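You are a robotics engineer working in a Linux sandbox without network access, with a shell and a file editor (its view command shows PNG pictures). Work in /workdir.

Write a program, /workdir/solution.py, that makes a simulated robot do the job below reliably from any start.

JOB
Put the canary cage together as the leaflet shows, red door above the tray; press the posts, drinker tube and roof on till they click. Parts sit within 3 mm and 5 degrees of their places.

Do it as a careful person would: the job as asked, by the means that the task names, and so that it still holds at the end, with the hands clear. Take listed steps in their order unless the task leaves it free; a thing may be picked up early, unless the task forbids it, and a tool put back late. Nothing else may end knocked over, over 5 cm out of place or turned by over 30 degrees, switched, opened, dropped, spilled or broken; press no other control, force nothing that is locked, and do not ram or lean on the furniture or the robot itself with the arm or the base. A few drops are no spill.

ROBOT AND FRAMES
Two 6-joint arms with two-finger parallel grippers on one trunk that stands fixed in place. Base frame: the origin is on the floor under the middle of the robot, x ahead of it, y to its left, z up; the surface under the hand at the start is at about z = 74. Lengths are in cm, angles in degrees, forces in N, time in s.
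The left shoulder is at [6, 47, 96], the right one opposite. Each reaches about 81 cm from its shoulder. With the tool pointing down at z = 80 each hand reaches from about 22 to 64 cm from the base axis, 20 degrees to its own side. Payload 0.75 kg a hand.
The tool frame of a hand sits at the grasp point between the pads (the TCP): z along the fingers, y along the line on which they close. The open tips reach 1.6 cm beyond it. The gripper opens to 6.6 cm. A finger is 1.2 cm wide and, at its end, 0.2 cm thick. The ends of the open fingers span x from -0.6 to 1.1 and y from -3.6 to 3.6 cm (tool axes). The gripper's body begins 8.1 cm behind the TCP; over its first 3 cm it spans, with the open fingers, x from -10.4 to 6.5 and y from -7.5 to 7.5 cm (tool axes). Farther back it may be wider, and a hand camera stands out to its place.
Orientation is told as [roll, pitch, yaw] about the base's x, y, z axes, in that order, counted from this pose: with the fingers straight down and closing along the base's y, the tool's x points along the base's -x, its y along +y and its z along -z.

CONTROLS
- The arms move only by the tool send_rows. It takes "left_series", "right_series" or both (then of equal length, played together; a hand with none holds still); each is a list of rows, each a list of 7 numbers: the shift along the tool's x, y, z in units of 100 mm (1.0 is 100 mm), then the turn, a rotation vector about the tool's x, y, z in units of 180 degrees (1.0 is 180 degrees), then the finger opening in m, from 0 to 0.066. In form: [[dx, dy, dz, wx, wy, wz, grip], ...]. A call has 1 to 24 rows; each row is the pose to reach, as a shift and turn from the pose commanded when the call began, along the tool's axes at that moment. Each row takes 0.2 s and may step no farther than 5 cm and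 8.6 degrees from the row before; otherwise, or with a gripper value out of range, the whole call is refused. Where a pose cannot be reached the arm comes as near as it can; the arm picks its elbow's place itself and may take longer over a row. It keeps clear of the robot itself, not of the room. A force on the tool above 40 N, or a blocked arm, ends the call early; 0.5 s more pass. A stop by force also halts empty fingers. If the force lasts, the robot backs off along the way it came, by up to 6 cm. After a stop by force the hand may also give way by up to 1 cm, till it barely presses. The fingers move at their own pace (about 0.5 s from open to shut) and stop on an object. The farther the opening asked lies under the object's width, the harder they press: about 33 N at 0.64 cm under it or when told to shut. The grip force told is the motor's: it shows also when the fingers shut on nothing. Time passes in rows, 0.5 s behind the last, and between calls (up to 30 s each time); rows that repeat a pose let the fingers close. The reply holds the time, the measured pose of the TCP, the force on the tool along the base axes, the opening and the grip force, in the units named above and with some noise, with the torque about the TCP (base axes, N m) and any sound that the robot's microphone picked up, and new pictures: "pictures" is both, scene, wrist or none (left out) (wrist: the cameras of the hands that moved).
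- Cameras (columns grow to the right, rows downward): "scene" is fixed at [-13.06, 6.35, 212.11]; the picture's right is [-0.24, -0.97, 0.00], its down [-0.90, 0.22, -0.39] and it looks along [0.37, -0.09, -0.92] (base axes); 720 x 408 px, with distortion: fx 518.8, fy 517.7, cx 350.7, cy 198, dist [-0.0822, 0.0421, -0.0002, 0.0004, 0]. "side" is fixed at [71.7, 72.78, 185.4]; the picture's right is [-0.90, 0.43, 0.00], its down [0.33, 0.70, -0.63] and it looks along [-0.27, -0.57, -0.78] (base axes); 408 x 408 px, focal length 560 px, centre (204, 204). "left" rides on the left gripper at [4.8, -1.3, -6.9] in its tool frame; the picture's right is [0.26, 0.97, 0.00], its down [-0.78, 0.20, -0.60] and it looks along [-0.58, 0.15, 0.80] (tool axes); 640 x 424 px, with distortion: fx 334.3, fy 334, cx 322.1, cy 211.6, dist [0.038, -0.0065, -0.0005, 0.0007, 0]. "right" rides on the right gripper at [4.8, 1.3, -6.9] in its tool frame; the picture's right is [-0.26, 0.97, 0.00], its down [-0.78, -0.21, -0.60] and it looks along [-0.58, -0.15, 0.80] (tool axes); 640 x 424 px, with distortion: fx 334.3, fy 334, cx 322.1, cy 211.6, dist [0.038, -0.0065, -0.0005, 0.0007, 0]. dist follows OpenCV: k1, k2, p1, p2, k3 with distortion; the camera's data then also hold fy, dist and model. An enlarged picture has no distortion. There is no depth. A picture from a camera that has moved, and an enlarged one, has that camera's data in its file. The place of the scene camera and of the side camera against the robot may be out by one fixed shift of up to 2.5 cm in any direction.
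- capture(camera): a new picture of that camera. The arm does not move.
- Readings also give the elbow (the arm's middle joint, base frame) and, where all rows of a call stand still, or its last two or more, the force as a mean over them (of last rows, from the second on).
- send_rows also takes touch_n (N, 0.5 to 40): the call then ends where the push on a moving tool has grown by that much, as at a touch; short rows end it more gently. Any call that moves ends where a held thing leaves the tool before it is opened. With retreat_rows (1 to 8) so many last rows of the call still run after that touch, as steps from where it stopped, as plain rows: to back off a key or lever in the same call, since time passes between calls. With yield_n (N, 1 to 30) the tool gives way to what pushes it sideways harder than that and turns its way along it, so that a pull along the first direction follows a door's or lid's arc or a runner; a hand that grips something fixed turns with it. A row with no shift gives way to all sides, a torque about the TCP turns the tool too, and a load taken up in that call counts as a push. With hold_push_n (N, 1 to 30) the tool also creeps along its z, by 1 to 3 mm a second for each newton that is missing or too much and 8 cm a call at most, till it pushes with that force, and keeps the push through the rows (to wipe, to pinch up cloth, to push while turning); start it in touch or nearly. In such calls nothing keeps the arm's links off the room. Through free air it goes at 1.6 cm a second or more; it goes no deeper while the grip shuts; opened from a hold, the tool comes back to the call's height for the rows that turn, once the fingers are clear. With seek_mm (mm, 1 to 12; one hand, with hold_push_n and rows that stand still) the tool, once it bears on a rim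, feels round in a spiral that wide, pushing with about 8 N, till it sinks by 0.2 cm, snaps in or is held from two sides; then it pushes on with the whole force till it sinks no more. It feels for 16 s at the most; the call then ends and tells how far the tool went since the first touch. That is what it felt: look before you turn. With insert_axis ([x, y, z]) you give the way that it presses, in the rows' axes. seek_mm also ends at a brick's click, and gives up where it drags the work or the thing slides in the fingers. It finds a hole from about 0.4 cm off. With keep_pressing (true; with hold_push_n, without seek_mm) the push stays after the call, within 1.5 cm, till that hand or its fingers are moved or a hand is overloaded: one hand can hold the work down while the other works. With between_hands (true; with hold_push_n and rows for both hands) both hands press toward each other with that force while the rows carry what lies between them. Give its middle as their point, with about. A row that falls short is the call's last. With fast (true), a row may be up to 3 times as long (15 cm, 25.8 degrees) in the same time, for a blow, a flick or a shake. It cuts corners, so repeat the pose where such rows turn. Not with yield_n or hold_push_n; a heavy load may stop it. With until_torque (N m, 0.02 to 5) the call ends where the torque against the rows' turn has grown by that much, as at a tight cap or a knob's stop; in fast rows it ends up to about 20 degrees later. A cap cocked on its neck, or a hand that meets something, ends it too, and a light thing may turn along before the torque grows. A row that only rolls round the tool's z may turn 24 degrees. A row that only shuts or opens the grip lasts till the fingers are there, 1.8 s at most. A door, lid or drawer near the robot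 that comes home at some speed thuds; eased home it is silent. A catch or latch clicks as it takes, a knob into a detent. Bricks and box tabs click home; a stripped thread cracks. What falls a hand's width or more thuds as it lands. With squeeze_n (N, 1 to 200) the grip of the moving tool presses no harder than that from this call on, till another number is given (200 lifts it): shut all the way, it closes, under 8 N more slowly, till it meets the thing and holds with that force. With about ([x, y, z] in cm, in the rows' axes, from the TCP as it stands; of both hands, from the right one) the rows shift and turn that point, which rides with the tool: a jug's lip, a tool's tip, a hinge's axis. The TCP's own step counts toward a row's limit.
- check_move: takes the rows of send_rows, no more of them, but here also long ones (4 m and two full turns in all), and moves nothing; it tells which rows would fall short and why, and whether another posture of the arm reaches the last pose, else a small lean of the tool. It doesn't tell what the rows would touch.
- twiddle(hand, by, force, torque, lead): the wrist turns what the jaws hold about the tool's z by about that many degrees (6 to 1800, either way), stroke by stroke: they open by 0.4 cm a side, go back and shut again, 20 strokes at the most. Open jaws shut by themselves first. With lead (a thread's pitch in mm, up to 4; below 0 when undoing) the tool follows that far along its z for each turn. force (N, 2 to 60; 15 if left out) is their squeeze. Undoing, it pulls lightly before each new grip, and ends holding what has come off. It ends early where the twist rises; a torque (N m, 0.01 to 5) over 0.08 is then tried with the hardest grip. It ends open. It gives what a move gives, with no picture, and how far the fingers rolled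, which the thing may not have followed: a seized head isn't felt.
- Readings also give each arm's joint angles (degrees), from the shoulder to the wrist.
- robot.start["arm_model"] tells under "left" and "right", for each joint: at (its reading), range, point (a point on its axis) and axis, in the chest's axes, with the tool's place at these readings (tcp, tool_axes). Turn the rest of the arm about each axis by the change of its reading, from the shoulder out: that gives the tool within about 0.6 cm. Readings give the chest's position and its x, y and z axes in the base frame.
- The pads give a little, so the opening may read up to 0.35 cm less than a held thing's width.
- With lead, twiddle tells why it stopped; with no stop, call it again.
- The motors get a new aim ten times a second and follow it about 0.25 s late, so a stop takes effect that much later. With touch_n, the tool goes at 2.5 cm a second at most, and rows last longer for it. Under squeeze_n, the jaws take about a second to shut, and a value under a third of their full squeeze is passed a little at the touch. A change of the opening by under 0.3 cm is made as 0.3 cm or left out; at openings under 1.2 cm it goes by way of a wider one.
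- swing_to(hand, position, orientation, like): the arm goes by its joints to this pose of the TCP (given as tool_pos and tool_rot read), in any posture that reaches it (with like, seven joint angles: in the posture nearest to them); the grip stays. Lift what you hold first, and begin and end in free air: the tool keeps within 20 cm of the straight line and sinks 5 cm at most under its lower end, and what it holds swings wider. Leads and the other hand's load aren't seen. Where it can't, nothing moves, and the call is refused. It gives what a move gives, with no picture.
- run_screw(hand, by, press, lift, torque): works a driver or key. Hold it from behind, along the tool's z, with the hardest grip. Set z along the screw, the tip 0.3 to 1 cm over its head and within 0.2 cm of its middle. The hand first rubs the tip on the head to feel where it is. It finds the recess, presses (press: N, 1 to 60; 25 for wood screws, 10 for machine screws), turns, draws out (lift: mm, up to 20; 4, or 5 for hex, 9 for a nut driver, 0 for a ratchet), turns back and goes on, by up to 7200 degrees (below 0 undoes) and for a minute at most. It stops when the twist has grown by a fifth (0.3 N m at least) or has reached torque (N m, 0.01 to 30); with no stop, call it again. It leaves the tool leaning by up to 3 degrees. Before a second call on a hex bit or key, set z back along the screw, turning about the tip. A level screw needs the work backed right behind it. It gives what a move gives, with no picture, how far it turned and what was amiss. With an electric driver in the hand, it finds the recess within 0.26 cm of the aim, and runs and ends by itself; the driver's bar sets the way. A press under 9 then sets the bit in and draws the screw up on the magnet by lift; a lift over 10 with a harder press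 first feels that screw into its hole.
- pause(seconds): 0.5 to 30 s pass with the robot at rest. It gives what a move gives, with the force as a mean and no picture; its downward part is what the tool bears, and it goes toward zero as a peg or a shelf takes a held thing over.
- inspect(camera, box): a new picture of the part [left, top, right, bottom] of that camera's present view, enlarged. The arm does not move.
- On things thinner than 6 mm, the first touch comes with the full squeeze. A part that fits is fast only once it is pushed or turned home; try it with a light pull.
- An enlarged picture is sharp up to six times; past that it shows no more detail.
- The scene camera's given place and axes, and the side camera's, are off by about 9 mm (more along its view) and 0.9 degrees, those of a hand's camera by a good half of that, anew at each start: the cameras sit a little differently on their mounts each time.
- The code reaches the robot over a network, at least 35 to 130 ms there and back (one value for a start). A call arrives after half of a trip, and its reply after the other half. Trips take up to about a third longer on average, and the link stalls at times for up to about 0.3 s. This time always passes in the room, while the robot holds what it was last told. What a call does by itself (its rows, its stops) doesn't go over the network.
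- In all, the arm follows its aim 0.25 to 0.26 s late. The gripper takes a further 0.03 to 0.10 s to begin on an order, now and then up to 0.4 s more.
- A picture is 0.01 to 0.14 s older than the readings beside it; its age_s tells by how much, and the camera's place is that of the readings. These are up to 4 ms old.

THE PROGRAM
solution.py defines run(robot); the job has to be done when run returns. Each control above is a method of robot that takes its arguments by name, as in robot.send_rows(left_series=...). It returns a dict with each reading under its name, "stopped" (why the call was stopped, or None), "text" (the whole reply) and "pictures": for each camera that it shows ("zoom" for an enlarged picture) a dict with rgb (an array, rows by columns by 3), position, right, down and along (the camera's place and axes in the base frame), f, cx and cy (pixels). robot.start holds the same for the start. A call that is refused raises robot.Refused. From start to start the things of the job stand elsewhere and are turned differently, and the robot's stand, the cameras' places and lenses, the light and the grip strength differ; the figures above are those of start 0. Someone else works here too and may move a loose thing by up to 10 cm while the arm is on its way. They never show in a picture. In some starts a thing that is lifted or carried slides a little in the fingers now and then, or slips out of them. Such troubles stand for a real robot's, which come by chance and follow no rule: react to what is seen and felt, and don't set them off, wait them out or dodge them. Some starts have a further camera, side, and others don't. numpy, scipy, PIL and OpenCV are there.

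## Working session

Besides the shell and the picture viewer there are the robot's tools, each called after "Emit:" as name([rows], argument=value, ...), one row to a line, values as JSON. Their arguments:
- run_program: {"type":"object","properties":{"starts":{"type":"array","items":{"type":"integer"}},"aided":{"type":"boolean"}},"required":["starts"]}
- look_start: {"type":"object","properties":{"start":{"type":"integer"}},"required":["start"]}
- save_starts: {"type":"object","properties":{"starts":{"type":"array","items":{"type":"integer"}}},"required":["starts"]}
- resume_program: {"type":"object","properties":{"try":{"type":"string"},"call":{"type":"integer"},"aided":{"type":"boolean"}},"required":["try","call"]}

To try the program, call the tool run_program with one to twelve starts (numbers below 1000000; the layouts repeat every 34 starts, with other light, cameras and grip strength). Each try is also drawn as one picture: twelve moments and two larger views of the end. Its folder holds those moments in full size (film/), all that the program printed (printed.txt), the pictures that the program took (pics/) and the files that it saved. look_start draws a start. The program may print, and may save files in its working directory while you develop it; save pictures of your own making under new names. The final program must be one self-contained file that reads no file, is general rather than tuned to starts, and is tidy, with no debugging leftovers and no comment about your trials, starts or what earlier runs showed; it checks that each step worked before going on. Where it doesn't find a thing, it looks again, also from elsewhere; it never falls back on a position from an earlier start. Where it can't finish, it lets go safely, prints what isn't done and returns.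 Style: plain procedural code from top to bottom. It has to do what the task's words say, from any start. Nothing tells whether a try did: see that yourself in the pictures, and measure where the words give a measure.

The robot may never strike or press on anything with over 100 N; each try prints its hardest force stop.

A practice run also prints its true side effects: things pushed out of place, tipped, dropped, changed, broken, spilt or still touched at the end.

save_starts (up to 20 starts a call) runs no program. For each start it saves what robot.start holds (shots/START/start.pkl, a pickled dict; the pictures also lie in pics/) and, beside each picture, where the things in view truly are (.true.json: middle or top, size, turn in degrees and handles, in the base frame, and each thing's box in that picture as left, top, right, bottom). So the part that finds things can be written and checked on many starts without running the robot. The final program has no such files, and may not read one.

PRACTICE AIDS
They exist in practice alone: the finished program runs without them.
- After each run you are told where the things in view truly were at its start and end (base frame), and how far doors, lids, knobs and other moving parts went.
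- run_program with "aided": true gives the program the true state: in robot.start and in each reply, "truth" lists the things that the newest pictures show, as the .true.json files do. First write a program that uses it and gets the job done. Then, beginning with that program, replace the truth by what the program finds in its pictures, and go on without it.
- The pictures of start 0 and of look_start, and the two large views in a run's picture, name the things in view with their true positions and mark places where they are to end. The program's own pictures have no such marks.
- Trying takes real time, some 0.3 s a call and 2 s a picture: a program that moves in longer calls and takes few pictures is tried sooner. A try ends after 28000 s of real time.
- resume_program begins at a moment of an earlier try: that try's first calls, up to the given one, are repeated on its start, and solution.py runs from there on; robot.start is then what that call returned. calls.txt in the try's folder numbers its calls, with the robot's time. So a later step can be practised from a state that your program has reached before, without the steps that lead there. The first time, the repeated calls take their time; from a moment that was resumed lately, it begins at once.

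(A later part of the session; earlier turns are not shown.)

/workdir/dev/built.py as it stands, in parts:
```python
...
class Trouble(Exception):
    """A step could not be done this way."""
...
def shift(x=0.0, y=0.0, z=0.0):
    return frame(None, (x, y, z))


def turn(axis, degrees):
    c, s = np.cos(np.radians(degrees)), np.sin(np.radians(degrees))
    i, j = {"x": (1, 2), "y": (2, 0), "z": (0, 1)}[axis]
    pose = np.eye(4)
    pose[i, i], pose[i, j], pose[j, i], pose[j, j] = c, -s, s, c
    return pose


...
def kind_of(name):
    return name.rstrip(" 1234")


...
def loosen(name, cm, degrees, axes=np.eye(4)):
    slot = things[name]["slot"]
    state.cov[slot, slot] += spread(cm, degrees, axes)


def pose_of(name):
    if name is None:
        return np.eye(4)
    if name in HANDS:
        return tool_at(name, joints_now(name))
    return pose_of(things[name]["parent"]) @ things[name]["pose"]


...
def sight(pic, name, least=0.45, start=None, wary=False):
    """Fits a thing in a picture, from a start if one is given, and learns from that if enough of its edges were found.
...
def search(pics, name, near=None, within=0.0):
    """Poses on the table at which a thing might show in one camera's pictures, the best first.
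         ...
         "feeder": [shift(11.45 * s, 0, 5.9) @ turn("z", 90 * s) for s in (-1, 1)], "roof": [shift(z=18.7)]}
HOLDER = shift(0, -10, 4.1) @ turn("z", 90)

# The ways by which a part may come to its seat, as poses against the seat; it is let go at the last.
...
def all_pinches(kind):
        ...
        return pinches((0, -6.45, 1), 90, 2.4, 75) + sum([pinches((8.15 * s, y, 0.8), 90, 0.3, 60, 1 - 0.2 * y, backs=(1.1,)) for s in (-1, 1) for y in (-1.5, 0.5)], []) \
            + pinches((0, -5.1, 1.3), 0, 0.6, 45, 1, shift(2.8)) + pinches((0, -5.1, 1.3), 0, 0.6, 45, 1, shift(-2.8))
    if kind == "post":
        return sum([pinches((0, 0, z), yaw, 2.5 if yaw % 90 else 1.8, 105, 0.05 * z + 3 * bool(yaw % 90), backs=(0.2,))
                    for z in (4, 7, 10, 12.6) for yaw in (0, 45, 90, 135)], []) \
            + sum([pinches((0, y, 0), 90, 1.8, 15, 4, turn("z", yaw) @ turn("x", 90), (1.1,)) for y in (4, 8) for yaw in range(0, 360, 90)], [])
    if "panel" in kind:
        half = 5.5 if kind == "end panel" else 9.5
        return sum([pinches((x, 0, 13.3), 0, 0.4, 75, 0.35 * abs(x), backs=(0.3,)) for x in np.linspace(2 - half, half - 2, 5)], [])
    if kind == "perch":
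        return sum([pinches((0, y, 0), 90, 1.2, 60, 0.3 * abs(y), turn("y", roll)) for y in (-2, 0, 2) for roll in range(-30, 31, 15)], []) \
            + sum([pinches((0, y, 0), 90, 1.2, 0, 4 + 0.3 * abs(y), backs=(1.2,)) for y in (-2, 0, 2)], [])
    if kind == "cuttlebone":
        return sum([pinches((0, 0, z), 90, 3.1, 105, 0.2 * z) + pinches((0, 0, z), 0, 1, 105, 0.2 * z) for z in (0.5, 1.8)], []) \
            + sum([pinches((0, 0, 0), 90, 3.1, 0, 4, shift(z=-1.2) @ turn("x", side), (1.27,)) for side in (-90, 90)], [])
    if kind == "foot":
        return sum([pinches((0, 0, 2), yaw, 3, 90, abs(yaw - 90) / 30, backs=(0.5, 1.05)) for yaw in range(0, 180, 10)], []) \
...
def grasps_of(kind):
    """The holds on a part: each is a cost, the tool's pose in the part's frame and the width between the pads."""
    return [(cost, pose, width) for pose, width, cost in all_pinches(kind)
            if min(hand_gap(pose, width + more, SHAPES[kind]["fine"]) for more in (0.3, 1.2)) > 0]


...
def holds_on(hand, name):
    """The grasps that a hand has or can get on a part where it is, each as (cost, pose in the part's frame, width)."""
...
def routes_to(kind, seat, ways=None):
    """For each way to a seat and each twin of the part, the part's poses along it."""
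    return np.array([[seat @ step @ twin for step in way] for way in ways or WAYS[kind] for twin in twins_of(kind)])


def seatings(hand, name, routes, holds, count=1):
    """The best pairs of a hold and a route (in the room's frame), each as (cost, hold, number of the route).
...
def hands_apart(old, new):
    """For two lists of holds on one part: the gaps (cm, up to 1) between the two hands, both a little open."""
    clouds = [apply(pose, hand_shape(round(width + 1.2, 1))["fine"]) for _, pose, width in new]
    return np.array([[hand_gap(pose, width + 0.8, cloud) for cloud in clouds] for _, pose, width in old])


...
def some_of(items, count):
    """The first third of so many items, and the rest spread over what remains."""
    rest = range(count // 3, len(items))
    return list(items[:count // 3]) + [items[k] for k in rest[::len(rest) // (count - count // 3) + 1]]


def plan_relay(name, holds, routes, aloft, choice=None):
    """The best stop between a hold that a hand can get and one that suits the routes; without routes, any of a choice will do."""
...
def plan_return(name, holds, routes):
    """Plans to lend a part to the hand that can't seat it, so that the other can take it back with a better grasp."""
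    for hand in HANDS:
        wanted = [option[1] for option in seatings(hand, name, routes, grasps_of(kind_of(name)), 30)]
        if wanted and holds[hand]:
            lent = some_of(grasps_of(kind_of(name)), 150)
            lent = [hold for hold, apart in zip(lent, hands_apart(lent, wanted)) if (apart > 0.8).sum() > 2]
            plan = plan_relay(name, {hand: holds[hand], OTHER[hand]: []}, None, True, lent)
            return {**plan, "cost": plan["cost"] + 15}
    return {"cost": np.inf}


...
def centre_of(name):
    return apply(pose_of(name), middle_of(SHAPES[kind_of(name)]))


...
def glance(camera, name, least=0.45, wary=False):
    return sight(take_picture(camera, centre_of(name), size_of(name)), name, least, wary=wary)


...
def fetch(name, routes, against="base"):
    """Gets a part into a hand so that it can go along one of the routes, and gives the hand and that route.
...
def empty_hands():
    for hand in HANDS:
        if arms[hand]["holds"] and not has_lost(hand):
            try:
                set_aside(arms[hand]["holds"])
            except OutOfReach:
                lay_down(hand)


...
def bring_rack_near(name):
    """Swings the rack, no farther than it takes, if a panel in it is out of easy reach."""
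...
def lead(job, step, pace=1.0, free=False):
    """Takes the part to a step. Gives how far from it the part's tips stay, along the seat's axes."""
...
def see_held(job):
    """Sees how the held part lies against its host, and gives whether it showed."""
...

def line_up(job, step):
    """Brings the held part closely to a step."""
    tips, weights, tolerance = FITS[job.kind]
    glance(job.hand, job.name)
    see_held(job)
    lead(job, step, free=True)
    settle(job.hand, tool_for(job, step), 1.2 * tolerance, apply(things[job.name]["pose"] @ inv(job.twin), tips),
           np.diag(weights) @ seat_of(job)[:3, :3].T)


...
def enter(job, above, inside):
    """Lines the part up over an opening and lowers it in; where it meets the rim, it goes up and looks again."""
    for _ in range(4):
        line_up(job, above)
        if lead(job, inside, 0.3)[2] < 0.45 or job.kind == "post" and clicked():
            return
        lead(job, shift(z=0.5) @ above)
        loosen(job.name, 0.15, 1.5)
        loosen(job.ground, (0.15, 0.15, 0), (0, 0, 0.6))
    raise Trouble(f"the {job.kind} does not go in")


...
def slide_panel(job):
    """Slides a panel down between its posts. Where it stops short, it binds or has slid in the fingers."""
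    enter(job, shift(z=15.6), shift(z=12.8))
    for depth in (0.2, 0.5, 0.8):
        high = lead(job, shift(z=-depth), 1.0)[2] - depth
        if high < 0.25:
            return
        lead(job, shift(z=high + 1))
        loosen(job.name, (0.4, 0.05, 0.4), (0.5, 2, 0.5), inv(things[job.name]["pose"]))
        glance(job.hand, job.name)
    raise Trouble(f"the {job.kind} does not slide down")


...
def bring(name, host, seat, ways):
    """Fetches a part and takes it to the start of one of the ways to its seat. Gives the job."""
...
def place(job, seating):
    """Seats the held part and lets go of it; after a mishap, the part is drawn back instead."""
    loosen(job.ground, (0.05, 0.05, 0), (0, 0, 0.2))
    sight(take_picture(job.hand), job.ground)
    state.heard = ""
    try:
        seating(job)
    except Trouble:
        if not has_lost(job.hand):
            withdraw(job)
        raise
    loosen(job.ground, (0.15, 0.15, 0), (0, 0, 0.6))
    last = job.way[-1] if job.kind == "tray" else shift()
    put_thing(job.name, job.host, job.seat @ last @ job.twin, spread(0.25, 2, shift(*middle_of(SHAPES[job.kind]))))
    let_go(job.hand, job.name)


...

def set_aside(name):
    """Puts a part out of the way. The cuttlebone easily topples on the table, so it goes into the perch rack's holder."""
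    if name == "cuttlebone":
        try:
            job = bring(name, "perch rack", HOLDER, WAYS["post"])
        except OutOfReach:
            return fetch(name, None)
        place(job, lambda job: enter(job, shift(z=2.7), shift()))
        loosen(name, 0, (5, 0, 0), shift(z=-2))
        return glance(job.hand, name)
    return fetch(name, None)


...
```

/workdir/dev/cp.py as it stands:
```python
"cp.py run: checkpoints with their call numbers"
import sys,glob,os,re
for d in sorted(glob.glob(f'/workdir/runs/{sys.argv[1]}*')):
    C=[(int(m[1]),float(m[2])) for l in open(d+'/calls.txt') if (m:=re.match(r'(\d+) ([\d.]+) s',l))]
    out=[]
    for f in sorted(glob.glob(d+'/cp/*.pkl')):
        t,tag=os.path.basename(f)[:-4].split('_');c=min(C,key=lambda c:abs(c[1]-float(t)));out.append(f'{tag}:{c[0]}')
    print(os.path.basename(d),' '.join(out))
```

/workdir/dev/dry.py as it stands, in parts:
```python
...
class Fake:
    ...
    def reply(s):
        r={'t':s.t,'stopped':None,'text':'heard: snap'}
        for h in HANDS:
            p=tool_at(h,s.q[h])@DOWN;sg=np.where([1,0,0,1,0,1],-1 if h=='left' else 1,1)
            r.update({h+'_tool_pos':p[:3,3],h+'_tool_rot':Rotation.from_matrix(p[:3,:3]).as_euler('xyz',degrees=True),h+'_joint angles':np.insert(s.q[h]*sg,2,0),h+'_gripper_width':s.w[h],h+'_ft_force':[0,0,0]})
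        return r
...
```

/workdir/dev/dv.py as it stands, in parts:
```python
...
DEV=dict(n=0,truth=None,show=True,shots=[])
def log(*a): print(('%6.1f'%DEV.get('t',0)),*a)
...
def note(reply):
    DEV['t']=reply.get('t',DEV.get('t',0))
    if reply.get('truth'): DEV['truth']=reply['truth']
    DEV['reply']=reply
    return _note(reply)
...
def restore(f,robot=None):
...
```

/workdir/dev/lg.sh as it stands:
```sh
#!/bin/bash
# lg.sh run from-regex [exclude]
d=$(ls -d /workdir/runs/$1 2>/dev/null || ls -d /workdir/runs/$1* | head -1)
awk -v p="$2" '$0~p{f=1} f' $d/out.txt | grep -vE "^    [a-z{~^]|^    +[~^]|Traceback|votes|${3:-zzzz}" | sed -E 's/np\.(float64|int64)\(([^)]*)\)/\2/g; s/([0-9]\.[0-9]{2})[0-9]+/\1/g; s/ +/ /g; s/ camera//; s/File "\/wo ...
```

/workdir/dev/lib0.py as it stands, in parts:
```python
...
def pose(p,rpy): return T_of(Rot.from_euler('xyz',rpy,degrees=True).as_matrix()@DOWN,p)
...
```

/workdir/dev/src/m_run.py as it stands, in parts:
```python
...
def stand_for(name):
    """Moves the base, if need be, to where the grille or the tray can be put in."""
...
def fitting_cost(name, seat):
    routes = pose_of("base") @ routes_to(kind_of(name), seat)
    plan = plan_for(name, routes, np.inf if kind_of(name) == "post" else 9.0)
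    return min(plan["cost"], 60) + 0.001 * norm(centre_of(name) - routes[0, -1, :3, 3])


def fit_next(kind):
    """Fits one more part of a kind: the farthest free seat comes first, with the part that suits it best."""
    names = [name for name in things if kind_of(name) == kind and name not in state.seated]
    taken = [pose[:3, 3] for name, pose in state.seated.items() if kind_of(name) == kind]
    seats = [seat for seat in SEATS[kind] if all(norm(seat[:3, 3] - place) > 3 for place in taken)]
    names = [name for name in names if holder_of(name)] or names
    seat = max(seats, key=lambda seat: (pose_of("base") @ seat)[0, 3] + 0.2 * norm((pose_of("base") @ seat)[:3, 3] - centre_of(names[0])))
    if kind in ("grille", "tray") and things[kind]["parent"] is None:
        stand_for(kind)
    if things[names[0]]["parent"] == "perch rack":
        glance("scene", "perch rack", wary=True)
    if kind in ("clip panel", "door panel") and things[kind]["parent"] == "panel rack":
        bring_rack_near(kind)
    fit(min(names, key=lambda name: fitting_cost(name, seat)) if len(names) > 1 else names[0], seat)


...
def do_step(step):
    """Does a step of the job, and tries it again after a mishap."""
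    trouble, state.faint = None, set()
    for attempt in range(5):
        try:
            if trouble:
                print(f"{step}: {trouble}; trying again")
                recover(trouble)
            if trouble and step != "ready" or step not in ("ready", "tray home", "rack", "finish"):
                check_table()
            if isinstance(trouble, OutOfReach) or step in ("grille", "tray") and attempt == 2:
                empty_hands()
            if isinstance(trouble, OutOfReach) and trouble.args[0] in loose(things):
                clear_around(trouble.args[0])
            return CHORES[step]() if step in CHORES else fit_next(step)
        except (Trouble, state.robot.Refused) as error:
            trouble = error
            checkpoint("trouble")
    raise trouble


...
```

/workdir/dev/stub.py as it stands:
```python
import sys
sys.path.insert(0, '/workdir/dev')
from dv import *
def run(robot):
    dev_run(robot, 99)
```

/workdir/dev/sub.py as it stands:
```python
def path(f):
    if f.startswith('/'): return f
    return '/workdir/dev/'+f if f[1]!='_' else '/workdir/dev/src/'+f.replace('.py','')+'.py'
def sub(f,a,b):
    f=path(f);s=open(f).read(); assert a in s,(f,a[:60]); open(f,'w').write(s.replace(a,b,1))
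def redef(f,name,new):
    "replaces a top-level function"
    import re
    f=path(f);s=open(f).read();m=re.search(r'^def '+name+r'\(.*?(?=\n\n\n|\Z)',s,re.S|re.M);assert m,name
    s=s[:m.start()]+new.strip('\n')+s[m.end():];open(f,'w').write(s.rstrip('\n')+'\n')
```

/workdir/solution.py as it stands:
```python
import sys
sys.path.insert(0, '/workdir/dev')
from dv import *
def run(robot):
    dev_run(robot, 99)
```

```bash
cd /workdir/dev; cat > t1.py <<'E'
import re,glob,collections,numpy as np
rows=[]
for f in sorted(glob.glob('/workdir/runs/03[2-5]*/out.txt')):
    name=None;n=0
    for l in open(f):
        m=re.search(r'checkpoint held (.*?) cpu',l)
        if m: name=m.group(1);n=0
        m=re.search(r' lead .*ERR \[(.*?)\]',l)
        if m and name:
            e=np.array(m.group(1).split(),float);n+=1
            if n==(2 if name=='tray' else 1) and np.abs(e[:2]).max()<3: rows.append((f.split('/')[-2],name,e))
by=collections.defaultdict(list)
for r,n,e in rows: by[n.rstrip(' 1234')].append(e)
for k,v in by.items():
    v=np.array(v);print(k,len(v),'median',np.median(v,0).round(2),'mad',(1.48*np.median(abs(v-np.median(v,0)),0)).round(2))
for r,n,e in rows:
    d=e-np.median(by[n.rstrip(' 1234')],0)
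    if np.abs(d).max()>0.33: print(r,n,e)
E
python t1.py
```

```text
grille 36 median [0.   0.02 0.08] mad [0.06 0.05 0.06]
tray 38 median [-0.    0.01 -0.02] mad [0.13 0.04 0.05]
post 101 median [0.01 0.01 0.07] mad [0.07 0.1  0.07]
clip panel 33 median [0.04 0.05 0.05] mad [0.07 0.07 0.07]
door panel 33 median [0.03 0.   0.05] mad [0.07 0.04 0.07]
end panel 66 median [ 0.    0.01 -0.01] mad [0.07 0.11 0.1 ]
perch 63 median [-0.01  0.01  0.02] mad [0.06 0.09 0.07]
cuttlebone 35 median [0.06 0.08 0.33] mad [0.09 0.09 0.1 ]
foot 29 median [ 0.06  0.05 -0.02] mad [0.12 0.09 0.09]
feeder 56 median [ 0.02  0.01 -0.05] mad [0.16 0.13 0.04]
032_start10 post 2 [-0.03  0.15  2.66]
032_start19 cuttlebone [0.16 0.   0.89]
032_start30 tray [-0.04 -0.39 -0.08]
033_start16 cuttlebone [0.27 0.45 0.21]
034_start21 feeder 2 [-0.09  0.1   0.41]
034_start26 cuttlebone [-0.02 -0.48  0.3 ]
034_start28 cuttlebone [0.1  0.07 0.74]
034_start29 cuttlebone [0.08 0.02 0.72]
034_start48 cuttlebone [-0.   -0.26  0.36]
034_start50 cuttlebone [0.3  0.48 0.07]
034_start50 clip panel [ 0.06 -0.01  0.39]
035_start136 end panel 1 [-0.03  0.23  0.89]
035_start141 cuttlebone [-0.02 -0.3   0.36]
035_start145 clip panel [0.16 0.06 0.5 ]
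035_start146 post 2 [0.17 0.1  0.64]
```

```bash
cd /workdir/dev; python - <<'E'
from sub import *
sub('l_seat','''def line_up(job, step):''','''def doubt_hold(job):
    """Allows for the part having slid in the fingers, which is mostly downwards."""
    loosen(job.name, (0.1, 0.1, 0.5), 0)
    loosen(job.name, 0, (0.3, 1.5, 0.3), inv(things[job.name]["pose"]))


def line_up(job, step):''')
sub('l_seat','''        lead(job, shift(z=0.5) @ above)
        loosen(job.name, 0.15, 1.5)
''','''        lead(job, shift(z=1) @ above)
        doubt_hold(job)
''')
sub('l_seat','''        loosen(job.name, (0.4, 0.05, 0.4), (0.5, 2, 0.5), inv(things[job.name]["pose"]))
        glance(job.hand, job.name)
''','''        doubt_hold(job)
        see_held(job)
''')
sub('l_seat','''    loosen(job.ground, (0.05, 0.05, 0), (0, 0, 0.2))
    sight(''','''    doubt_hold(job)
    loosen(job.ground, (0.05, 0.05, 0), (0, 0, 0.2))
    sight(''')
redef('l_seat','set_aside','''def set_aside(name):
    """Puts a part out of the way. Those that don't stand well on the table go into a rack."""
    if name not in HOMES:
        return fetch(name, None)
    try:
        job = bring(name, *HOMES[name], WAYS["post"])
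    except OutOfReach:
        return fetch(name, None)
    place(job, lambda job: enter(job, shift(z=2.7), shift()))
    loosen(name, 0, (5, 0, 0), shift(z=-2 * (name == "cuttlebone")))
    return glance(job.hand, name)
''')
sub('i_plan','''HOLDER = shift(0, -10, 4.1) @ turn("z", 90)
''','''HOMES = {"cuttlebone": ("perch rack", shift(0, -10, 4.1) @ turn("z", 90)),
         **{name: ("panel rack", pose) for name, pose in RACKED["panel rack"].items()}}
''')
redef('m_run','fit_next','''def choose(kind):
    """The next part of a kind, and its seat: the farthest free seat comes first, with the part that suits it best."""
    names = [name for name in things if kind_of(name) == kind and name not in state.seated]
    taken = [pose[:3, 3] for name, pose in state.seated.items() if kind_of(name) == kind]
    seats = [seat for seat in SEATS[kind] if all(norm(seat[:3, 3] - place) > 3 for place in taken)]
    spots = (pose_of("base") @ np.array(seats))[:, :3, 3]
    seat = seats[np.argmax(spots[:, 0] + 0.2 * norm(spots - centre_of(names[0]), axis=1))]
    return min(names, key=lambda name: fitting_cost(name, seat)) if len(names) > 1 else names[0], seat


def fit_next(kind):
    """Fits one more part of a kind; after a mishap, it is the same part for the same seat."""
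    name, seat = state.task = state.task or choose(kind)
    if kind in ("grille", "tray") and things[name]["parent"] is None:
        stand_for(name)
    if things[name]["parent"] == "perch rack":
        glance("scene", "perch rack", wary=True)
    if kind in ("clip panel", "door panel") and things[name]["parent"] == "panel rack":
        bring_rack_near(name)
    fit(name, seat)
''')
sub('m_run','trouble, state.faint = None, set()','trouble, state.task, state.faint = None, None, set()')
E
grep -n "HOLDER" src/*.py dv.py; grep -n "def dev_run" -A42 dv.py
```

```text
136:def dev_run(robot,until=99):
137-    import traceback
138-    sys.stdout=open('out.txt','w',buffering=1)
139-    if robot.start['t']>0.01: resume(robot)
140-    else: begin(robot);state.done=0
141-    try:
142-        while state.done<min(until,len(STEPS)):
143-            log('STEP',state.done,STEPS[state.done]);do_step(STEPS[state.done]);state.done+=1;checkpoint('s%d'%state.done)
144-            if DEV['truth']: log('errors',errors(DEV['truth']))
145-    except Exception:
146-        traceback.print_exc(file=sys.stdout);dump('fail.pkl')
148-def true_error(name):
149-    "belief minus truth of a part's middle against the base, in the base's axes"
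150-    tr=DEV['reply'].get('truth') or DEV['truth'] or []
151-    b=[t for t in tr if t['name']=='cage base'];c=[t for t in tr if NAMES.get(t['name'],t['name']).replace('drinker ','').replace('cage ','')==kind_of(name)]
152-    if not b or not c: return ''
153-    B=pose_of('base');mine=centre_of(name)-apply(B,(0,0,2.3));t=min(c,key=lambda t:norm(mine-np.subtract(t['centre'],b[0]['centre'])));e=mine-np.subtract(t['centre'],b[0]['centre'])
154-    return 'ERR '+str(e@B[:3,:3])+' tilt %d'%t['tilt']
155-_checkpoint=checkpoint
156-def checkpoint(tag):
157-    "a forced slip, for the kinds that drops.json names for this start"
158-    _checkpoint(tag)
159-    if 'drops' not in DEV: DEV['drops']=list(json.load(open('/workdir/dev/drops.json')).get(os.getcwd().split('start')[-1],[]))
160-    if tag.startswith('held ') and kind_of(tag[5:]) in DEV['drops']:
161-        name=tag[5:];DEV['drops'].remove(kind_of(name));hand=holder_of(name)
162-        if pose_of(hand)[2,3]>TABLE+22: return
163-        log('FORCED DROP',name);slide(hand,shift(0.4,0.3,1.5)@pose_of(hand));set_grip(hand,arms[hand]['span']+1,2);set_grip(hand,0,3)
```

```bash
cd /workdir/dev; python cp.py 035_start146 | tr ' ' '\n' | grep -E "^s(6|7|8)"; sed 's/99/8/' stub.py > ../solution.py; grep -n "def resume" -A14 dv.py
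```

```text
s6:224
s7:250
s8:332
131:def resume(robot):
132-    t=robot.start['t'];F=[f for f in glob.glob('/workdir/runs/*/cp/*.pkl') if abs(float(os.path.basename(f).split('_')[0])-t)<1.5]
133-    def d(f):
134-        k=pickle.load(open(f,'rb'))['state']['key'];return abs(k[0]-t)+sum(np.abs(k[2+6*i:8+6*i]-solve_joints(h,read_tool(robot.start,h))).max() for i,h in enumerate(HANDS))
135-    f=min(F,key=d);restore(f,robot);log('resumed',f,d(f));note(robot.start)
136-def dev_run(robot,until=99):
137-    import traceback
138-    sys.stdout=open('out.txt','w',buffering=1)
139-    if robot.start['t']>0.01: resume(robot)
140-    else: begin(robot);state.done=0
141-    try:
142-        while state.done<min(until,len(STEPS)):
143-            log('STEP',state.done,STEPS[state.done]);do_step(STEPS[state.done]);state.done+=1;checkpoint('s%d'%state.done)
144-            if DEV['truth']: log('errors',errors(DEV['truth']))
145-    except Exception:
```

Emit:
resume_program(try="035_start146", call=250, aided=true)

```text
start 146: the program ran to its end; ended at 462 s after 30 calls; force stops 0; side effects: none; picture: runs/036_start146/film.png
truly, at the start (base frame, cm): cage base middle [50.8, -8.6, 76.3], turned -95.0 degrees; dirt tray middle [37.3, 17.3, 75.0], turned -86.0 degrees; floor grille middle [33.9, -33.6, 75.1], turned -91.0 degrees; door panel middle [57.0, 21.2, 81.5], turned -82.0 degrees; clip panel middle [60.0, 21.6, 81.5], turned 98.0 degrees; end panel middle [50.3, 27.5, 81.5], turned -82.0 degrees; end panel middle [52.3, 13.3, 81.5], turned -82.0 degrees; perch middle [42.5, -36.1, 75.8], turned 0.0 degrees; perch middle [46.1, -36.1, 75.8], turned 0.0 degrees; cuttlebone middle [44.3, -23.7, 77.5], turned -172.0 degrees; seed feeder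 middle [32.0, -50.5, 76.0], turned 158.0 degrees; seed feeder middle [40.3, -58.2, 76.0], turned -161.0 degrees; drinker foot middle [38.4, 0.0, 76.1], turned 162.0 degrees; corner post middle [63.1, -3.3, 83.0], turned -88.0 degrees; corner post middle [63.2, -8.3, 83.0], turned -88.0 degrees; corner post middle [63.4, -13.3, 83.0], turned -88.0 degrees
truly, at the end (base frame, cm): cage base middle [34.5, -2.4, 76.3], turned -91.0 degrees; dirt tray middle [32.0, -2.3, 75.4], turned -91.0 degrees; floor grille middle [34.5, -2.3, 77.7], turned 89.0 degrees; door panel middle [57.0, 21.2, 81.5], turned -82.0 degrees; clip panel middle [60.0, 21.6, 81.5], turned 98.0 degrees; end panel middle [50.3, 27.5, 81.5], turned -82.0 degrees; end panel middle [52.3, 13.3, 81.5], turned -82.0 degrees; perch middle [42.5, -36.1, 75.8], turned 0.0 degrees; perch middle [46.1, -36.1, 75.8], turned 0.0 degrees; cuttlebone middle [44.3, -23.7, 77.5], turned -172.0 degrees; seed feeder middle [30.3, 30.0, 76.0], turned -126.0 degrees; seed feeder middle [40.3, -58.2, 76.0], turned -161.0 degrees; drinker foot middle [34.5, -26.2, 76.1], turned -160.0 degrees; corner post middle [65.0, -3.3, 83.0], turned -94.0 degrees; corner post middle [28.7, 7.7, 85.3], turned -91.0 degrees; corner post middle [40.7, 7.5, 85.3], turned -1.0 degrees
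done 8 cpu 7 rss ['148088']
```

```bash
cd /workdir/dev; ./lg.sh 036 "plan post" "settle|errors"; sed 's/99/13/' stub.py > ../solution.py
```

```text
 423.5 plan post 2 {'cost': 0.80, 'hand': 'right', 'hold': 0.8, 'route': 3}
 434.0 sight right post 2: share 0.77 d2 12.9 [-0.77 -0.05 0.11 -0.31 -0.46 -1.12]
 435.4 sight right post 2: share 0.83 d2 3.2 [-0.23 0.03 -0.07 0.04 -0.1 -0.61]
 435.4 measure post 2 doubt 0.08 {'post 2': [True]}
 440.3 grip right post 2 width 1.73 of 1.80 off [-0.14 0.04 -0.08 -0.32 -0.18 0.41]
 441.6 sight right post 2: share 0.87 d2 15.9 [-0.37 -0.05 -0.57 -0.35 0.62 0.02]
 441.6 plan post 2 {'cost': 0.0, 'hand': 'right', 'hold': 0.0, 'route': 3}
 441.6 == checkpoint held post 2 cpu 4
 445.6 sight right base: share 0.85 d2 0.8 [-0.02 -0.25 -0.11 -0.22 0.05 -0.07]
 445.6 sight right post 2: share 0.83 d2 0.1 [-0.07 -0.01 -0.02 -0.02 0.28 -0.04]
 445.6 sight scene base: share 0.67 d2 1.2 [ 0.02 0.01 -0.11 -0.04 0.03 0.02]
 445.6 sight scene post 2: share 0.73 d2 1.0 [-0.06 -0.02 0.02 -0.01 -0.14 0.02]
 445.6 sight left base: share 0.82 d2 0.3 [ 0.14 -0.13 0.13 0.04 -0.07 -0.19]
 445.6 sight left post 2: share 0.84 d2 0.4 [-0.02 -0.03 0.02 -0.05 0.06 -0.17]
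 445.6 measure post 2 doubt 0.05 {'post 2': [True, True], 'base': [True, True]}
 449.5 lead [0. 0. 2.1] miss [-0.09 -0.02 -0.04] force [ 2.5 13.1 -1.2] width 1.7 ERR [-0.04 -0.02 0.12] tilt 0
 455.0 lead [0. 0. 0.8] miss [-0.08 0.01 -0.09] force [1.2 2.2 2.2] width 1.7 ERR [-0.03 -0.07 0.07] tilt 0
 456.8 press 14 [0.02 0.04 0.08] force [-1. -7.1 11.6] 
 458.4 press 21 [ 0.01 0.05 -0.01] force [-0.6 4.5 19.8] heard: snap
 461.8 == checkpoint s8 cpu 7
```

Emit:
resume_program(try="035_start136", call=409, aided=true)

```text
start 136: the program ran to its end; ended at 774 s after 38 calls; force stops 0; side effects: none; picture: runs/037_start136/film.png
truly, at the start (base frame, cm): cage base middle [38.9, -5.4, 76.3], turned 86.0 degrees; dirt tray middle [23.8, 27.4, 75.0], turned -90.0 degrees; floor grille middle [21.3, -28.2, 75.1], turned -90.0 degrees; door panel middle [43.3, 25.3, 81.5], turned -91.0 degrees; clip panel middle [46.4, 25.2, 81.5], turned 89.0 degrees; end panel middle [37.8, 32.6, 81.5], turned -91.0 degrees; end panel middle [37.4, 18.2, 81.5], turned -91.0 degrees; perch middle [33.9, -29.2, 75.8], turned 5.0 degrees; perch middle [37.5, -28.9, 75.8], turned 5.0 degrees; cuttlebone middle [48.9, -22.0, 77.5], turned -25.0 degrees; seed feeder middle [40.3, -56.2, 76.0], turned -137.0 degrees; seed feeder middle [31.6, -53.0, 76.0], turned 52.0 degrees; drinker foot middle [25.9, -14.4, 76.1], turned 95.0 degrees; corner post middle [53.7, 4.4, 83.0], turned -82.0 degrees; corner post middle [54.4, -0.6, 83.0], turned -82.0 degrees; corner post middle [55.1, -5.5, 83.0], turned -82.0 degrees
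truly, at the end (base frame, cm): cage base middle [34.1, -2.0, 76.3], turned -89.0 degrees; dirt tray middle [31.6, -2.2, 75.4], turned -89.0 degrees; floor grille middle [34.1, -1.9, 77.7], turned -89.0 degrees; door panel middle [28.5, -2.2, 85.5], turned -89.0 degrees; clip panel middle [39.3, -1.9, 85.5], turned 91.0 degrees; end panel middle [34.3, -12.0, 85.5], turned -179.0 degrees; end panel middle [37.4, 18.2, 81.5], turned -91.0 degrees; perch middle [33.9, -29.2, 75.8], turned 5.0 degrees; perch middle [37.5, -28.9, 75.8], turned 5.0 degrees; cuttlebone middle [48.9, -22.0, 77.5], turned -25.0 degrees; seed feeder middle [40.3, -56.2, 76.0], turned -137.0 degrees; seed feeder middle [26.0, 29.9, 76.0], turned -131.0 degrees; drinker foot middle [26.0, -26.1, 76.1], turned 140.0 degrees; corner post middle [39.8, 8.1, 85.3], turned 1.0 degrees; corner post middle [28.3, -12.1, 85.3], turned 0.0 degrees; corner post middle [27.8, 7.8, 85.3], turned 1.0 degrees
done 13 cpu 24 rss ['220508']
```

```bash
cd /workdir/dev; ./lg.sh 037 "grip right" "settle|errors"
```

```text
 741.4 grip right end panel 1 width 0.31 of 0.40 off [ 0.07 0.09 -0.11 -0.18 -0.12 -0.1 ]
 744.0 sight right end panel 1: share 0.67 d2 0.5 [ 0.07 0.01 -0.09 0.16 -0.23 0.01]
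 744.0 plan end panel 1 {'cost': 0.0, 'hand': 'right', 'hold': 0.0, 'route': 1}
 744.0 == checkpoint held end panel 1 cpu 10
 754.1 sight right base: share 0.54 d2 0.1 [ 0.09 0.05 -0.05 0.02 -0.09 0. ]
 754.1 sight right end panel 1: share 0.70 d2 0.9 [-0.31 0.03 0.04 0.07 1.05 0.13]
 754.1 sight left base: share 0.65 d2 2.3 [-0.17 -0.19 -0.3 -0.37 0.15 0.23]
 754.1 sight left end panel 1: share 0.52 d2 7.0 [ 0.24 0.09 -0.27 0.19 -1.5 -0.11]
 754.1 measure end panel 1 doubt 0.07 {'end panel 1': [True], 'base': [True]}
 758.6 lead [ 0. 0. 15.6] miss [ 0.06 0.1 -0.02] force [4.8 6. 2.2] width 0.31 ERR [-0.05 0.18 -0.08] tilt 1
 761.2 lead [ 0. 0. 12.8] miss [0.04 0.03 0.04] force [2.2 3.7 1.9] width 0.31 ERR [-0.01 0.17 -0.13] tilt 1
 764.6 lead [ 0. 0. -0.2] miss [0.18 0.02 0.19] force [0.7 0.9 6.1] width 0.31 ERR [-0.01 0.2 -0.08] tilt 1
 768.0 sight left base: share 0.62 d2 0.6 [ 0.07 -0.01 0.03 -0.04 -0.05 0.01]
 768.0 sight left end panel 1: share 0.69 d2 0.1 [ 0.02 -0.05 0.07 -0.02 -0.08 0.07]
 768.0 wider base: share 0.46 -> 0.48 d2 1
 768.0 sight right base: share 0.46 d2 1.1 [ 0.21 -0.03 -0.2 -0.11 -0.27 -0.08]
 768.0 sight right end panel 1: share 0.59 d2 1.6 [ 0. 0.02 0.01 0.3 -0.08 -0.02]
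 768.0 measure end panel 1 doubt 0.08 {'end panel 1': [True, True], 'base': [True, True]}
 768.0 seated? end panel 1 [True, True] off 0.11 [-0.02 0.03 0.07 -0.17 0.15 0.03] ERR [-0.04 0.04 0.11] tilt 0
 768.0 == checkpoint s13 cpu 24
```

```bash
cd /workdir/dev; cat > t2.py <<'E'
import re,glob
n=0;grips={}
for f in sorted(glob.glob('/workdir/runs/0[23]*/out.txt')):
    last=None;forced=False;L=open(f).read().split('\n');k=0
    for l in L:
        m=re.match(r'\s*([\d.]+) grip (\w+) (.*?) width ([\d.]+)',l)
        if m: last=m.groups();forced=False;k+=1;g=m.group(3).rstrip(' 1234');grips[g]=grips.get(g,0)+1
        m=re.match(r'\s*([\d.]+) ',l)
        if m: t=float(m.group(1))
        if 'FORCED' in l: forced=True
        if 'slipped out' in l and 'trying' in l and not forced: print(f.split('/')[-2],last,'dt %.1f'%(t-float(last[0])),'grip no',k,l[:60])
print(grips)
E
python t2.py
```

```text
027_start0 ('305.8', 'left', 'tray', '0.18') dt 10.4 grip no 6 tray: the tray has slipped out of the fingers; trying again
027_start15 ('536.8', 'left', 'clip panel', '0.97') dt 5.3 grip no 11 clip panel: the clip panel has slipped out of the fingers; t
027_start18 ('216.8', 'left', 'tray', '0.59') dt 3.5 grip no 4 tray: the tray has slipped out of the fingers; trying again
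027_start18 ('338.0', 'left', 'base', '2.15') dt 6.5 grip no 7 cage site: the base has slipped out of the fingers; trying a
027_start25 ('611.6', 'left', 'clip panel', '1.12') dt 5.2 grip no 13 clip panel: the clip panel has slipped out of the fingers; t
031_start27 ('688.4', 'left', 'clip panel', '0.33') dt 5.7 grip no 14 clip panel: the clip panel has slipped out of the fingers; t
032_start1 ('183.8', 'right', 'base', '2.15') dt 6.6 grip no 3 tray: the base has slipped out of the fingers; trying again
035_start136 ('594.8', 'left', 'clip panel', '0.33') dt 1.4 grip no 13 clip panel: the clip panel has slipped out of the fingers; t
035_start140 ('252.4', 'left', 'base', '2.16') dt 5.3 grip no 6 cage site: the base has slipped out of the fingers; trying a
{'foot': 115, 'tube': 105, 'base': 106, 'grille': 69, 'tray': 71, 'post': 228, 'clip panel': 57, 'door panel': 50, 'end panel': 162, 'perch': 97, 'cuttlebone': 55, 'feeder': 241, 'roof': 41}
```

```bash
cd /workdir/dev; grep -n "def hand_shape" -B8 -A16 src/d_arm.py; sed -n 39,80p src/b_shapes.py
```

```text
12-FOREARM["cloud"], UPPER_ARM["cloud"] = (surface_points(limb["solids"], 2.0) for limb in (FOREARM, UPPER_ARM))
13-FINGER = [(1.6, 0.6, 0.22), (-2.5, 1.8, 1.5), (-5, 2.95, 2.15), (-5.8, 2.95, 2.15), (-7.7, 2.3, 2.15)]
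14-BODY = [box((-2.4, 2.7), (-7.5, 7.5), (-10.3, -7.7), BLACK), box((2.7, 6.6), (-2.5, 2.5), (-9.7, -7.1), BLACK),
15-        box((-11.8, -2.4), (-2.3, 2.3), (-14.3, -9.4), BLACK), box((-3.3, 3.3), (-3.3, 3.3), (-23, -10.3), BLACK)]
16-BERTH = np.array([0, 0, 0.1, 0.1, 0.3, 0.3, 0.3, 0.3])
17-
18-
19-@lru_cache(maxsize=None)
20:def hand_shape(width):
21-    """The hand in its tool's axes: two finger tips, two finger roots, and the body."""
22-    fingers = [taper([(z, (0.14 - half, 0.14 + half), (s * width / 2, s * (width / 2 + thick))) for z, half, thick in levels], BLACK)
23-               for levels in (FINGER[:2], FINGER[1:]) for s in (-1, 1)]
24-    shape = join(fingers + BODY)
25-    shape["cloud"] = surface_points(shape["solids"], 2.0)
26-    shape["fine"] = np.vstack([shape["cloud"], surface_points(fingers[:2], 0.7)])
27-    return shape
28-
29-
30-def link_poses(hand, q):
31-    """Poses of the six links; each joint turns about the z or y axis of its link."""
32-    waist = shift(*SHOULDER[hand]) @ turn("z", q[0])
33-    upper = waist @ turn("y", q[1])
34-    elbow = upper @ shift(6, 0, 30) @ turn("y", q[2])
35-    fore = elbow @ shift(z=30) @ turn("z", q[3])
36-    wrist = fore @ turn("y", q[4])
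def panel_frame(half):
    wedge = taper([(0, (0.25 - half, half - 0.25), (-0.06, 0.06)), (0.4, (-half, half), (-0.2, 0.2)), (1, (-half, half), (-0.2, 0.2))], WHITE)
    return [wedge, box((-half, half), (-0.2, 0.2), (12.7, 13.9), WHITE), *mirrored([box((half - 0.8, half), (-0.2, 0.2), (1, 12.7), WHITE)])]


def window(left, right, sill, top):
    return [box(xs, (-0.2, 0.2), zs, WHITE) for xs, zs in (
        ((left - 0.3, right + 0.3), (sill - 0.8, sill)), ((left - 0.3, right + 0.3), (top, top + 0.3)),
        ((left - 0.3, left), (sill, top)), ((right, right + 0.3), (sill, top)))]


def wires(half, left=0.0, right=0.0, sill=5.0, top=5.0):
    spans = [((-half, left), (1, 12.7)), ((right, half), (1, 12.7)), ((-half, half), (1, sill)), ((-half, half), (top, 12.7))]
    return [box(xs, (-0.08, 0.08), zs, WIRE) for xs, zs in spans]


def cradles():
    cheek = taper([(z, (inner, 0.95), (-0.1, 1.2)) for z, inner in ((6.4, 0.65), (7.5, 0.65), (7.9, 0.87))], GREEN)
    return mirrored(moved([box((-0.95, 0.95), (-0.1, 1.2), (6, 6.4), GREEN), *mirrored([cheek])], shift(4.5)))


def clip_panel_shape():
    clip = [box((-2, 2), (-0.2, 1.7), (4.4, 4.7), YELLOW), box((-2, 2), (-0.2, 0.2), (4.7, 7), YELLOW),
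            box((-2, 2), (1.4, 1.7), (4.7, 7), YELLOW), *mirrored([box((1.7, 2), (0.2, 1.4), (4.7, 7), YELLOW)])]
    return make_shape([*panel_frame(9.5), *cradles(), *clip], unseen=wires(8.7))


def door_panel_shape():
    door = [box((-0.7, 0.7), (-0.4, 0), (8.9, 9.9), RED), box((-2.75, 2.75), (-0.25, -0.1), (9.7, 9.85), RED),
            *mirrored([box((2.6, 2.75), (-0.25, -0.1), (1.2, 9.7), RED)])]
    return make_shape([*panel_frame(9.5), *cradles(), *door, *window(6.18, 8.18, 4.5, 8.2)], unseen=wires(8.7, 6.18, 8.18, 4.5, 8.2))


def end_panel_shape():
    return make_shape([*panel_frame(5.5), *window(-1.9, 1.9, 5, 9.2)], unseen=wires(4.7, -1.9, 1.9, 5, 9.2))


def perch_solid():
    return rod([(-5.65, 0.5), (-5.55, 0.6), (5.55, 0.6), (5.65, 0.5)], WOOD, turn("x", 90))


def cuttlebone_shape():
```

```bash
cd /workdir/dev; cat >> dv.py <<'E'
_checkpoint2=checkpoint
def checkpoint(tag):
    "'~' fakes an unseen slide of every held part; '^kind' sets that part aside once"
    _checkpoint2(tag)
    if not tag.startswith('held '): return
    name=tag[5:]
    if '^'+kind_of(name) in DEV['drops']:
        DEV['drops'].remove('^'+kind_of(name));log('FORCED ASIDE',name);set_aside(name);raise Trouble('forced')
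    if '~' in DEV['drops'] and name not in DEV.setdefault('faked',[]):
        DEV['faked'].append(name);r=np.random.default_rng(len(DEV['faked']));up=r.uniform(.5,1.1);T=things[name];R=pose_of(name)[:3,:3]
        T['pose']=turn('y',r.normal()*2)@T['pose']@shift(*R.T@[0,0,up]);log('FAKE SLIDE',name,'%.2f'%up)
E
python - <<'E'
from sub import *
sub('i_plan','''0.35 * abs(x), backs=(0.3,)) for x''','''0.35 * abs(x) + 0.3, backs=(-0.6, 0.3)) for x''')
E
(timeout 550 python dry.py 23,13,15,17,18 14 > dry_a.txt 2>&1 &  timeout 550 python dry.py 19,22,24,27,30 14 > dry_b.txt 2>&1; wait); cat dry_a.txt dry_b.txt; for s in 23 13 15 17 18 19 22 24 27 30; do echo -n "== $s "; grep -E "plan (clip|door|end)" dry/$s.txt | sed -E 's/np\.(float64|int64)\(([^)]*)\)/\2/g; s/([0-9]\.[0-9]{1})[0-9]+/\1/g' | awk '{printf "%s%s:%s%s ", $3, ($3=="end"?$5:""), ($0~/stop/?"R":""), ($3=="end"?$7:$6)} END {print ""}'; done
```

```text
23 cpu 95 t 410 grips 17 ["13 end panel: the arms can't bring the end panel to its place"]
13 cpu 82 t 435 grips 17 []
15 cpu 66 t 404 grips 16 []
17 cpu 71 t 409 grips 16 []
18 cpu 87 t 485 grips 20 []
19 cpu 58 t 357 grips 14 []
22 cpu 77 t 426 grips 16 []
24 cpu 95 t 453 grips 18 []
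27 cpu 77 t 424 grips 17 []
30 cpu 72 t 439 grips 17 []
== 23 clip:1.1, clip:0.0, door:0.6, door:0.0, end1:R5.0, end1:R3.5, end1:0.0, end2:inf} end2:inf} end2:inf} end2:inf} end2:inf} 
== 13 clip:0.1, clip:0.0, door:0.0, door:0.0, end1:R5.1, end1:R3.6, end1:0.0, end2:0.0, end2:0.0, 
== 15 clip:0.6, clip:0.0, door:0.1, door:0.0, end1:R5.2, end1:R3.2, end1:0.0, end2:0.0, end2:0.0, 
== 17 clip:0.6, clip:0.0, door:0.0, door:0.0, end1:R4.8, end1:R3.3, end1:0.0, end2:0.0, end2:0.0, 
== 18 clip:0.6, clip:0.0, door:0.1, door:0.0, end1:R8.5, end1:R5.5, end1:1.2, end2:1.3, end2:0.0, 
== 19 clip:0.6, clip:0.0, door:0.1, door:0.0, end1:R5.0, end1:R3.5, end1:0.0, end2:0.0, end2:0.0, 
== 22 clip:0.1, clip:0.0, door:0.0, door:0.0, end2:R5.4, end2:R3.5, end2:0.0, end1:0.0, end1:0.0, 
== 24 clip:1.0, clip:0.0, door:0.0, door:0.0, end1:R5.4, end1:R3.4, end1:0.0, end2:0.0, end2:0.0, 
== 27 clip:0.9, clip:0.2, door:0.1, door:0.0, end1:R4.8, end1:R3.2, end1:0.0, end2:0.0, end2:0.0, 
== 30 clip:0.6, clip:0.0, door:0.0, door:0.0, end1:R5.6, end1:R3.7, end1:0.0, end2:0.0, end2:0.0, 
```

```bash
cd /workdir/dev; cat > t.py <<'E'
import dry
from dv import *
np.set_printoptions(precision=2,suppress=True)
restore('dry/23_13.pkl');state.robot=dry.Fake();note(state.robot.reply())
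n,seat=choose('end panel');routes=pose_of('base')@routes_to('end panel',seat);G=grasps_of('end panel');print(len(G))
holds={h:holds_on(h,n) for h in HANDS};print({h:len(v) for h,v in holds.items()})
for c in (30,90):
    W=[o[1] for o in seatings('left',n,routes,G,c)];L=some_of(G,150);A=hands_apart(L,W);print(c,len(W),len(L),((A>.8).sum(1)>2).sum(),((A>.6).sum(1)>0).sum())
    for thr,k in((.8,2),(.6,0)):
        l=[h for h,a in zip(L,A) if (a>thr).sum()>k];t=time.process_time();p=plan_relay(n,{'left':holds['left'],'right':[]},None,True,l);print(p['cost'],time.process_time()-t)
E
python t.py
```

```text
200
{'left': 42, 'right': 0}
30 30 125 8 28
inf 0.27796467999999974
5.313212819812545 0.5159780759999997
90 82 125 30 40
5.313212819812545 0.5360804869999996
5.313212819812545 0.6698671889999996
```

```bash
cd /workdir/dev; python - <<'E'
from sub import *
sub('i_plan','routes, grasps_of(kind_of(name)), 30)]','routes, grasps_of(kind_of(name)), 90)]')
E
cat > t.py <<'E'
import dry
from dv import *
restore('dry/23_13.pkl');state.robot=dry.Fake();note(state.robot.reply())
do_step('end panel')
restore('dry/13_9.pkl');state.robot=dry.Fake();note(state.robot.reply())
for n in ('clip panel','door panel','end panel 1'):
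    job=bring(n,'base',SEATS[kind_of(n)][0],WAYS[kind_of(n)]);set_aside(n);print(things[n]['parent'])
E
python t.py | grep -vE "lead|settle" | cut -c1-150; echo '{"149":["~"],"151":["~"],"153":["~","^door panel"],"154":["^clip panel","^end panel"]}' > drops.json; cp stub.py ../solution.py
```

```text
   0.0 plan end panel 2 {'cost': np.float64(20.313212819812545), 'hand': 'left', 'hold': 1.2, 'stop': array([40.2,  2.7, 96. ]), 'new hold': 1.3}
   8.5 grip left end panel 2 width 0.40 of 0.40 off [ 0.  0. -0.  0. -0.  0.]
  10.1 plan end panel 2 {'cost': np.float64(19.031152397327386), 'hand': 'left', 'hold': 0.0, 'stop': array([40.2,  2.7, 96. ]), 'new hold': 1.3}
  31.4 grip right end panel 2 width 0.40 of 0.40 off [-0. -0.  0.  0. -0. -0.]
  34.5 plan end panel 2 {'cost': np.float64(5.208641427709255), 'hand': 'right', 'hold': 0.0, 'stop': array([ 41.4, -10.6, 102. ]), 'new hold': 2.5}
  50.4 grip left end panel 2 width 0.40 of 0.40 off [ 0. -0.  0.  0.  0. -0.]
  53.5 plan end panel 2 {'cost': np.float64(1.292820323027554), 'hand': 'left', 'hold': 0.0, 'route': np.int64(1)}
  74.2 seated? end panel 2 [True] off 0.00 [0. 0. 0. 0. 0. 0.] ERR [ 11.3  -10.7    4.05] tilt 2
   0.0 plan clip panel {'cost': np.float64(0.12806028025148797), 'hand': 'left', 'hold': 0.1, 'route': np.int64(0)}
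  11.1 grip left clip panel width 0.40 of 0.40 off [-0. -0.  0.  0.  0.  0.]
  12.7 plan clip panel {'cost': np.float64(0.008060280251489364), 'hand': 'left', 'hold': 0.0, 'route': np.int64(0)}
  15.7 plan clip panel {'cost': np.float64(0.0), 'hand': 'left', 'hold': 0.0, 'route': np.int64(0)}
panel rack
  25.6 plan door panel {'cost': np.float64(0.06), 'hand': 'left', 'hold': 0.1, 'route': np.int64(0)}
  36.1 grip left door panel width 0.40 of 0.40 off [-0.  0.  0.  0.  0.  0.]
  37.7 plan door panel {'cost': np.float64(0.0), 'hand': 'left', 'hold': 0.0, 'route': np.int64(0)}
  42.7 plan door panel {'cost': np.float64(0.0), 'hand': 'left', 'hold': 0.0, 'route': np.int64(0)}
panel rack
  54.6 plan end panel 1 {'cost': np.float64(0.0), 'hand': 'left', 'hold': 0.0, 'route': np.int64(0)}
  60.7 grip left end panel 1 width 0.40 of 0.40 off [ 0. -0. -0.  0.  0.  0.]
  62.3 plan end panel 1 {'cost': np.float64(0.0), 'hand': 'left', 'hold': 0.0, 'route': np.int64(0)}
  66.3 plan end panel 1 {'cost': np.float64(0.0), 'hand': 'left', 'hold': 0.0, 'route': np.int64(0)}
panel rack
```

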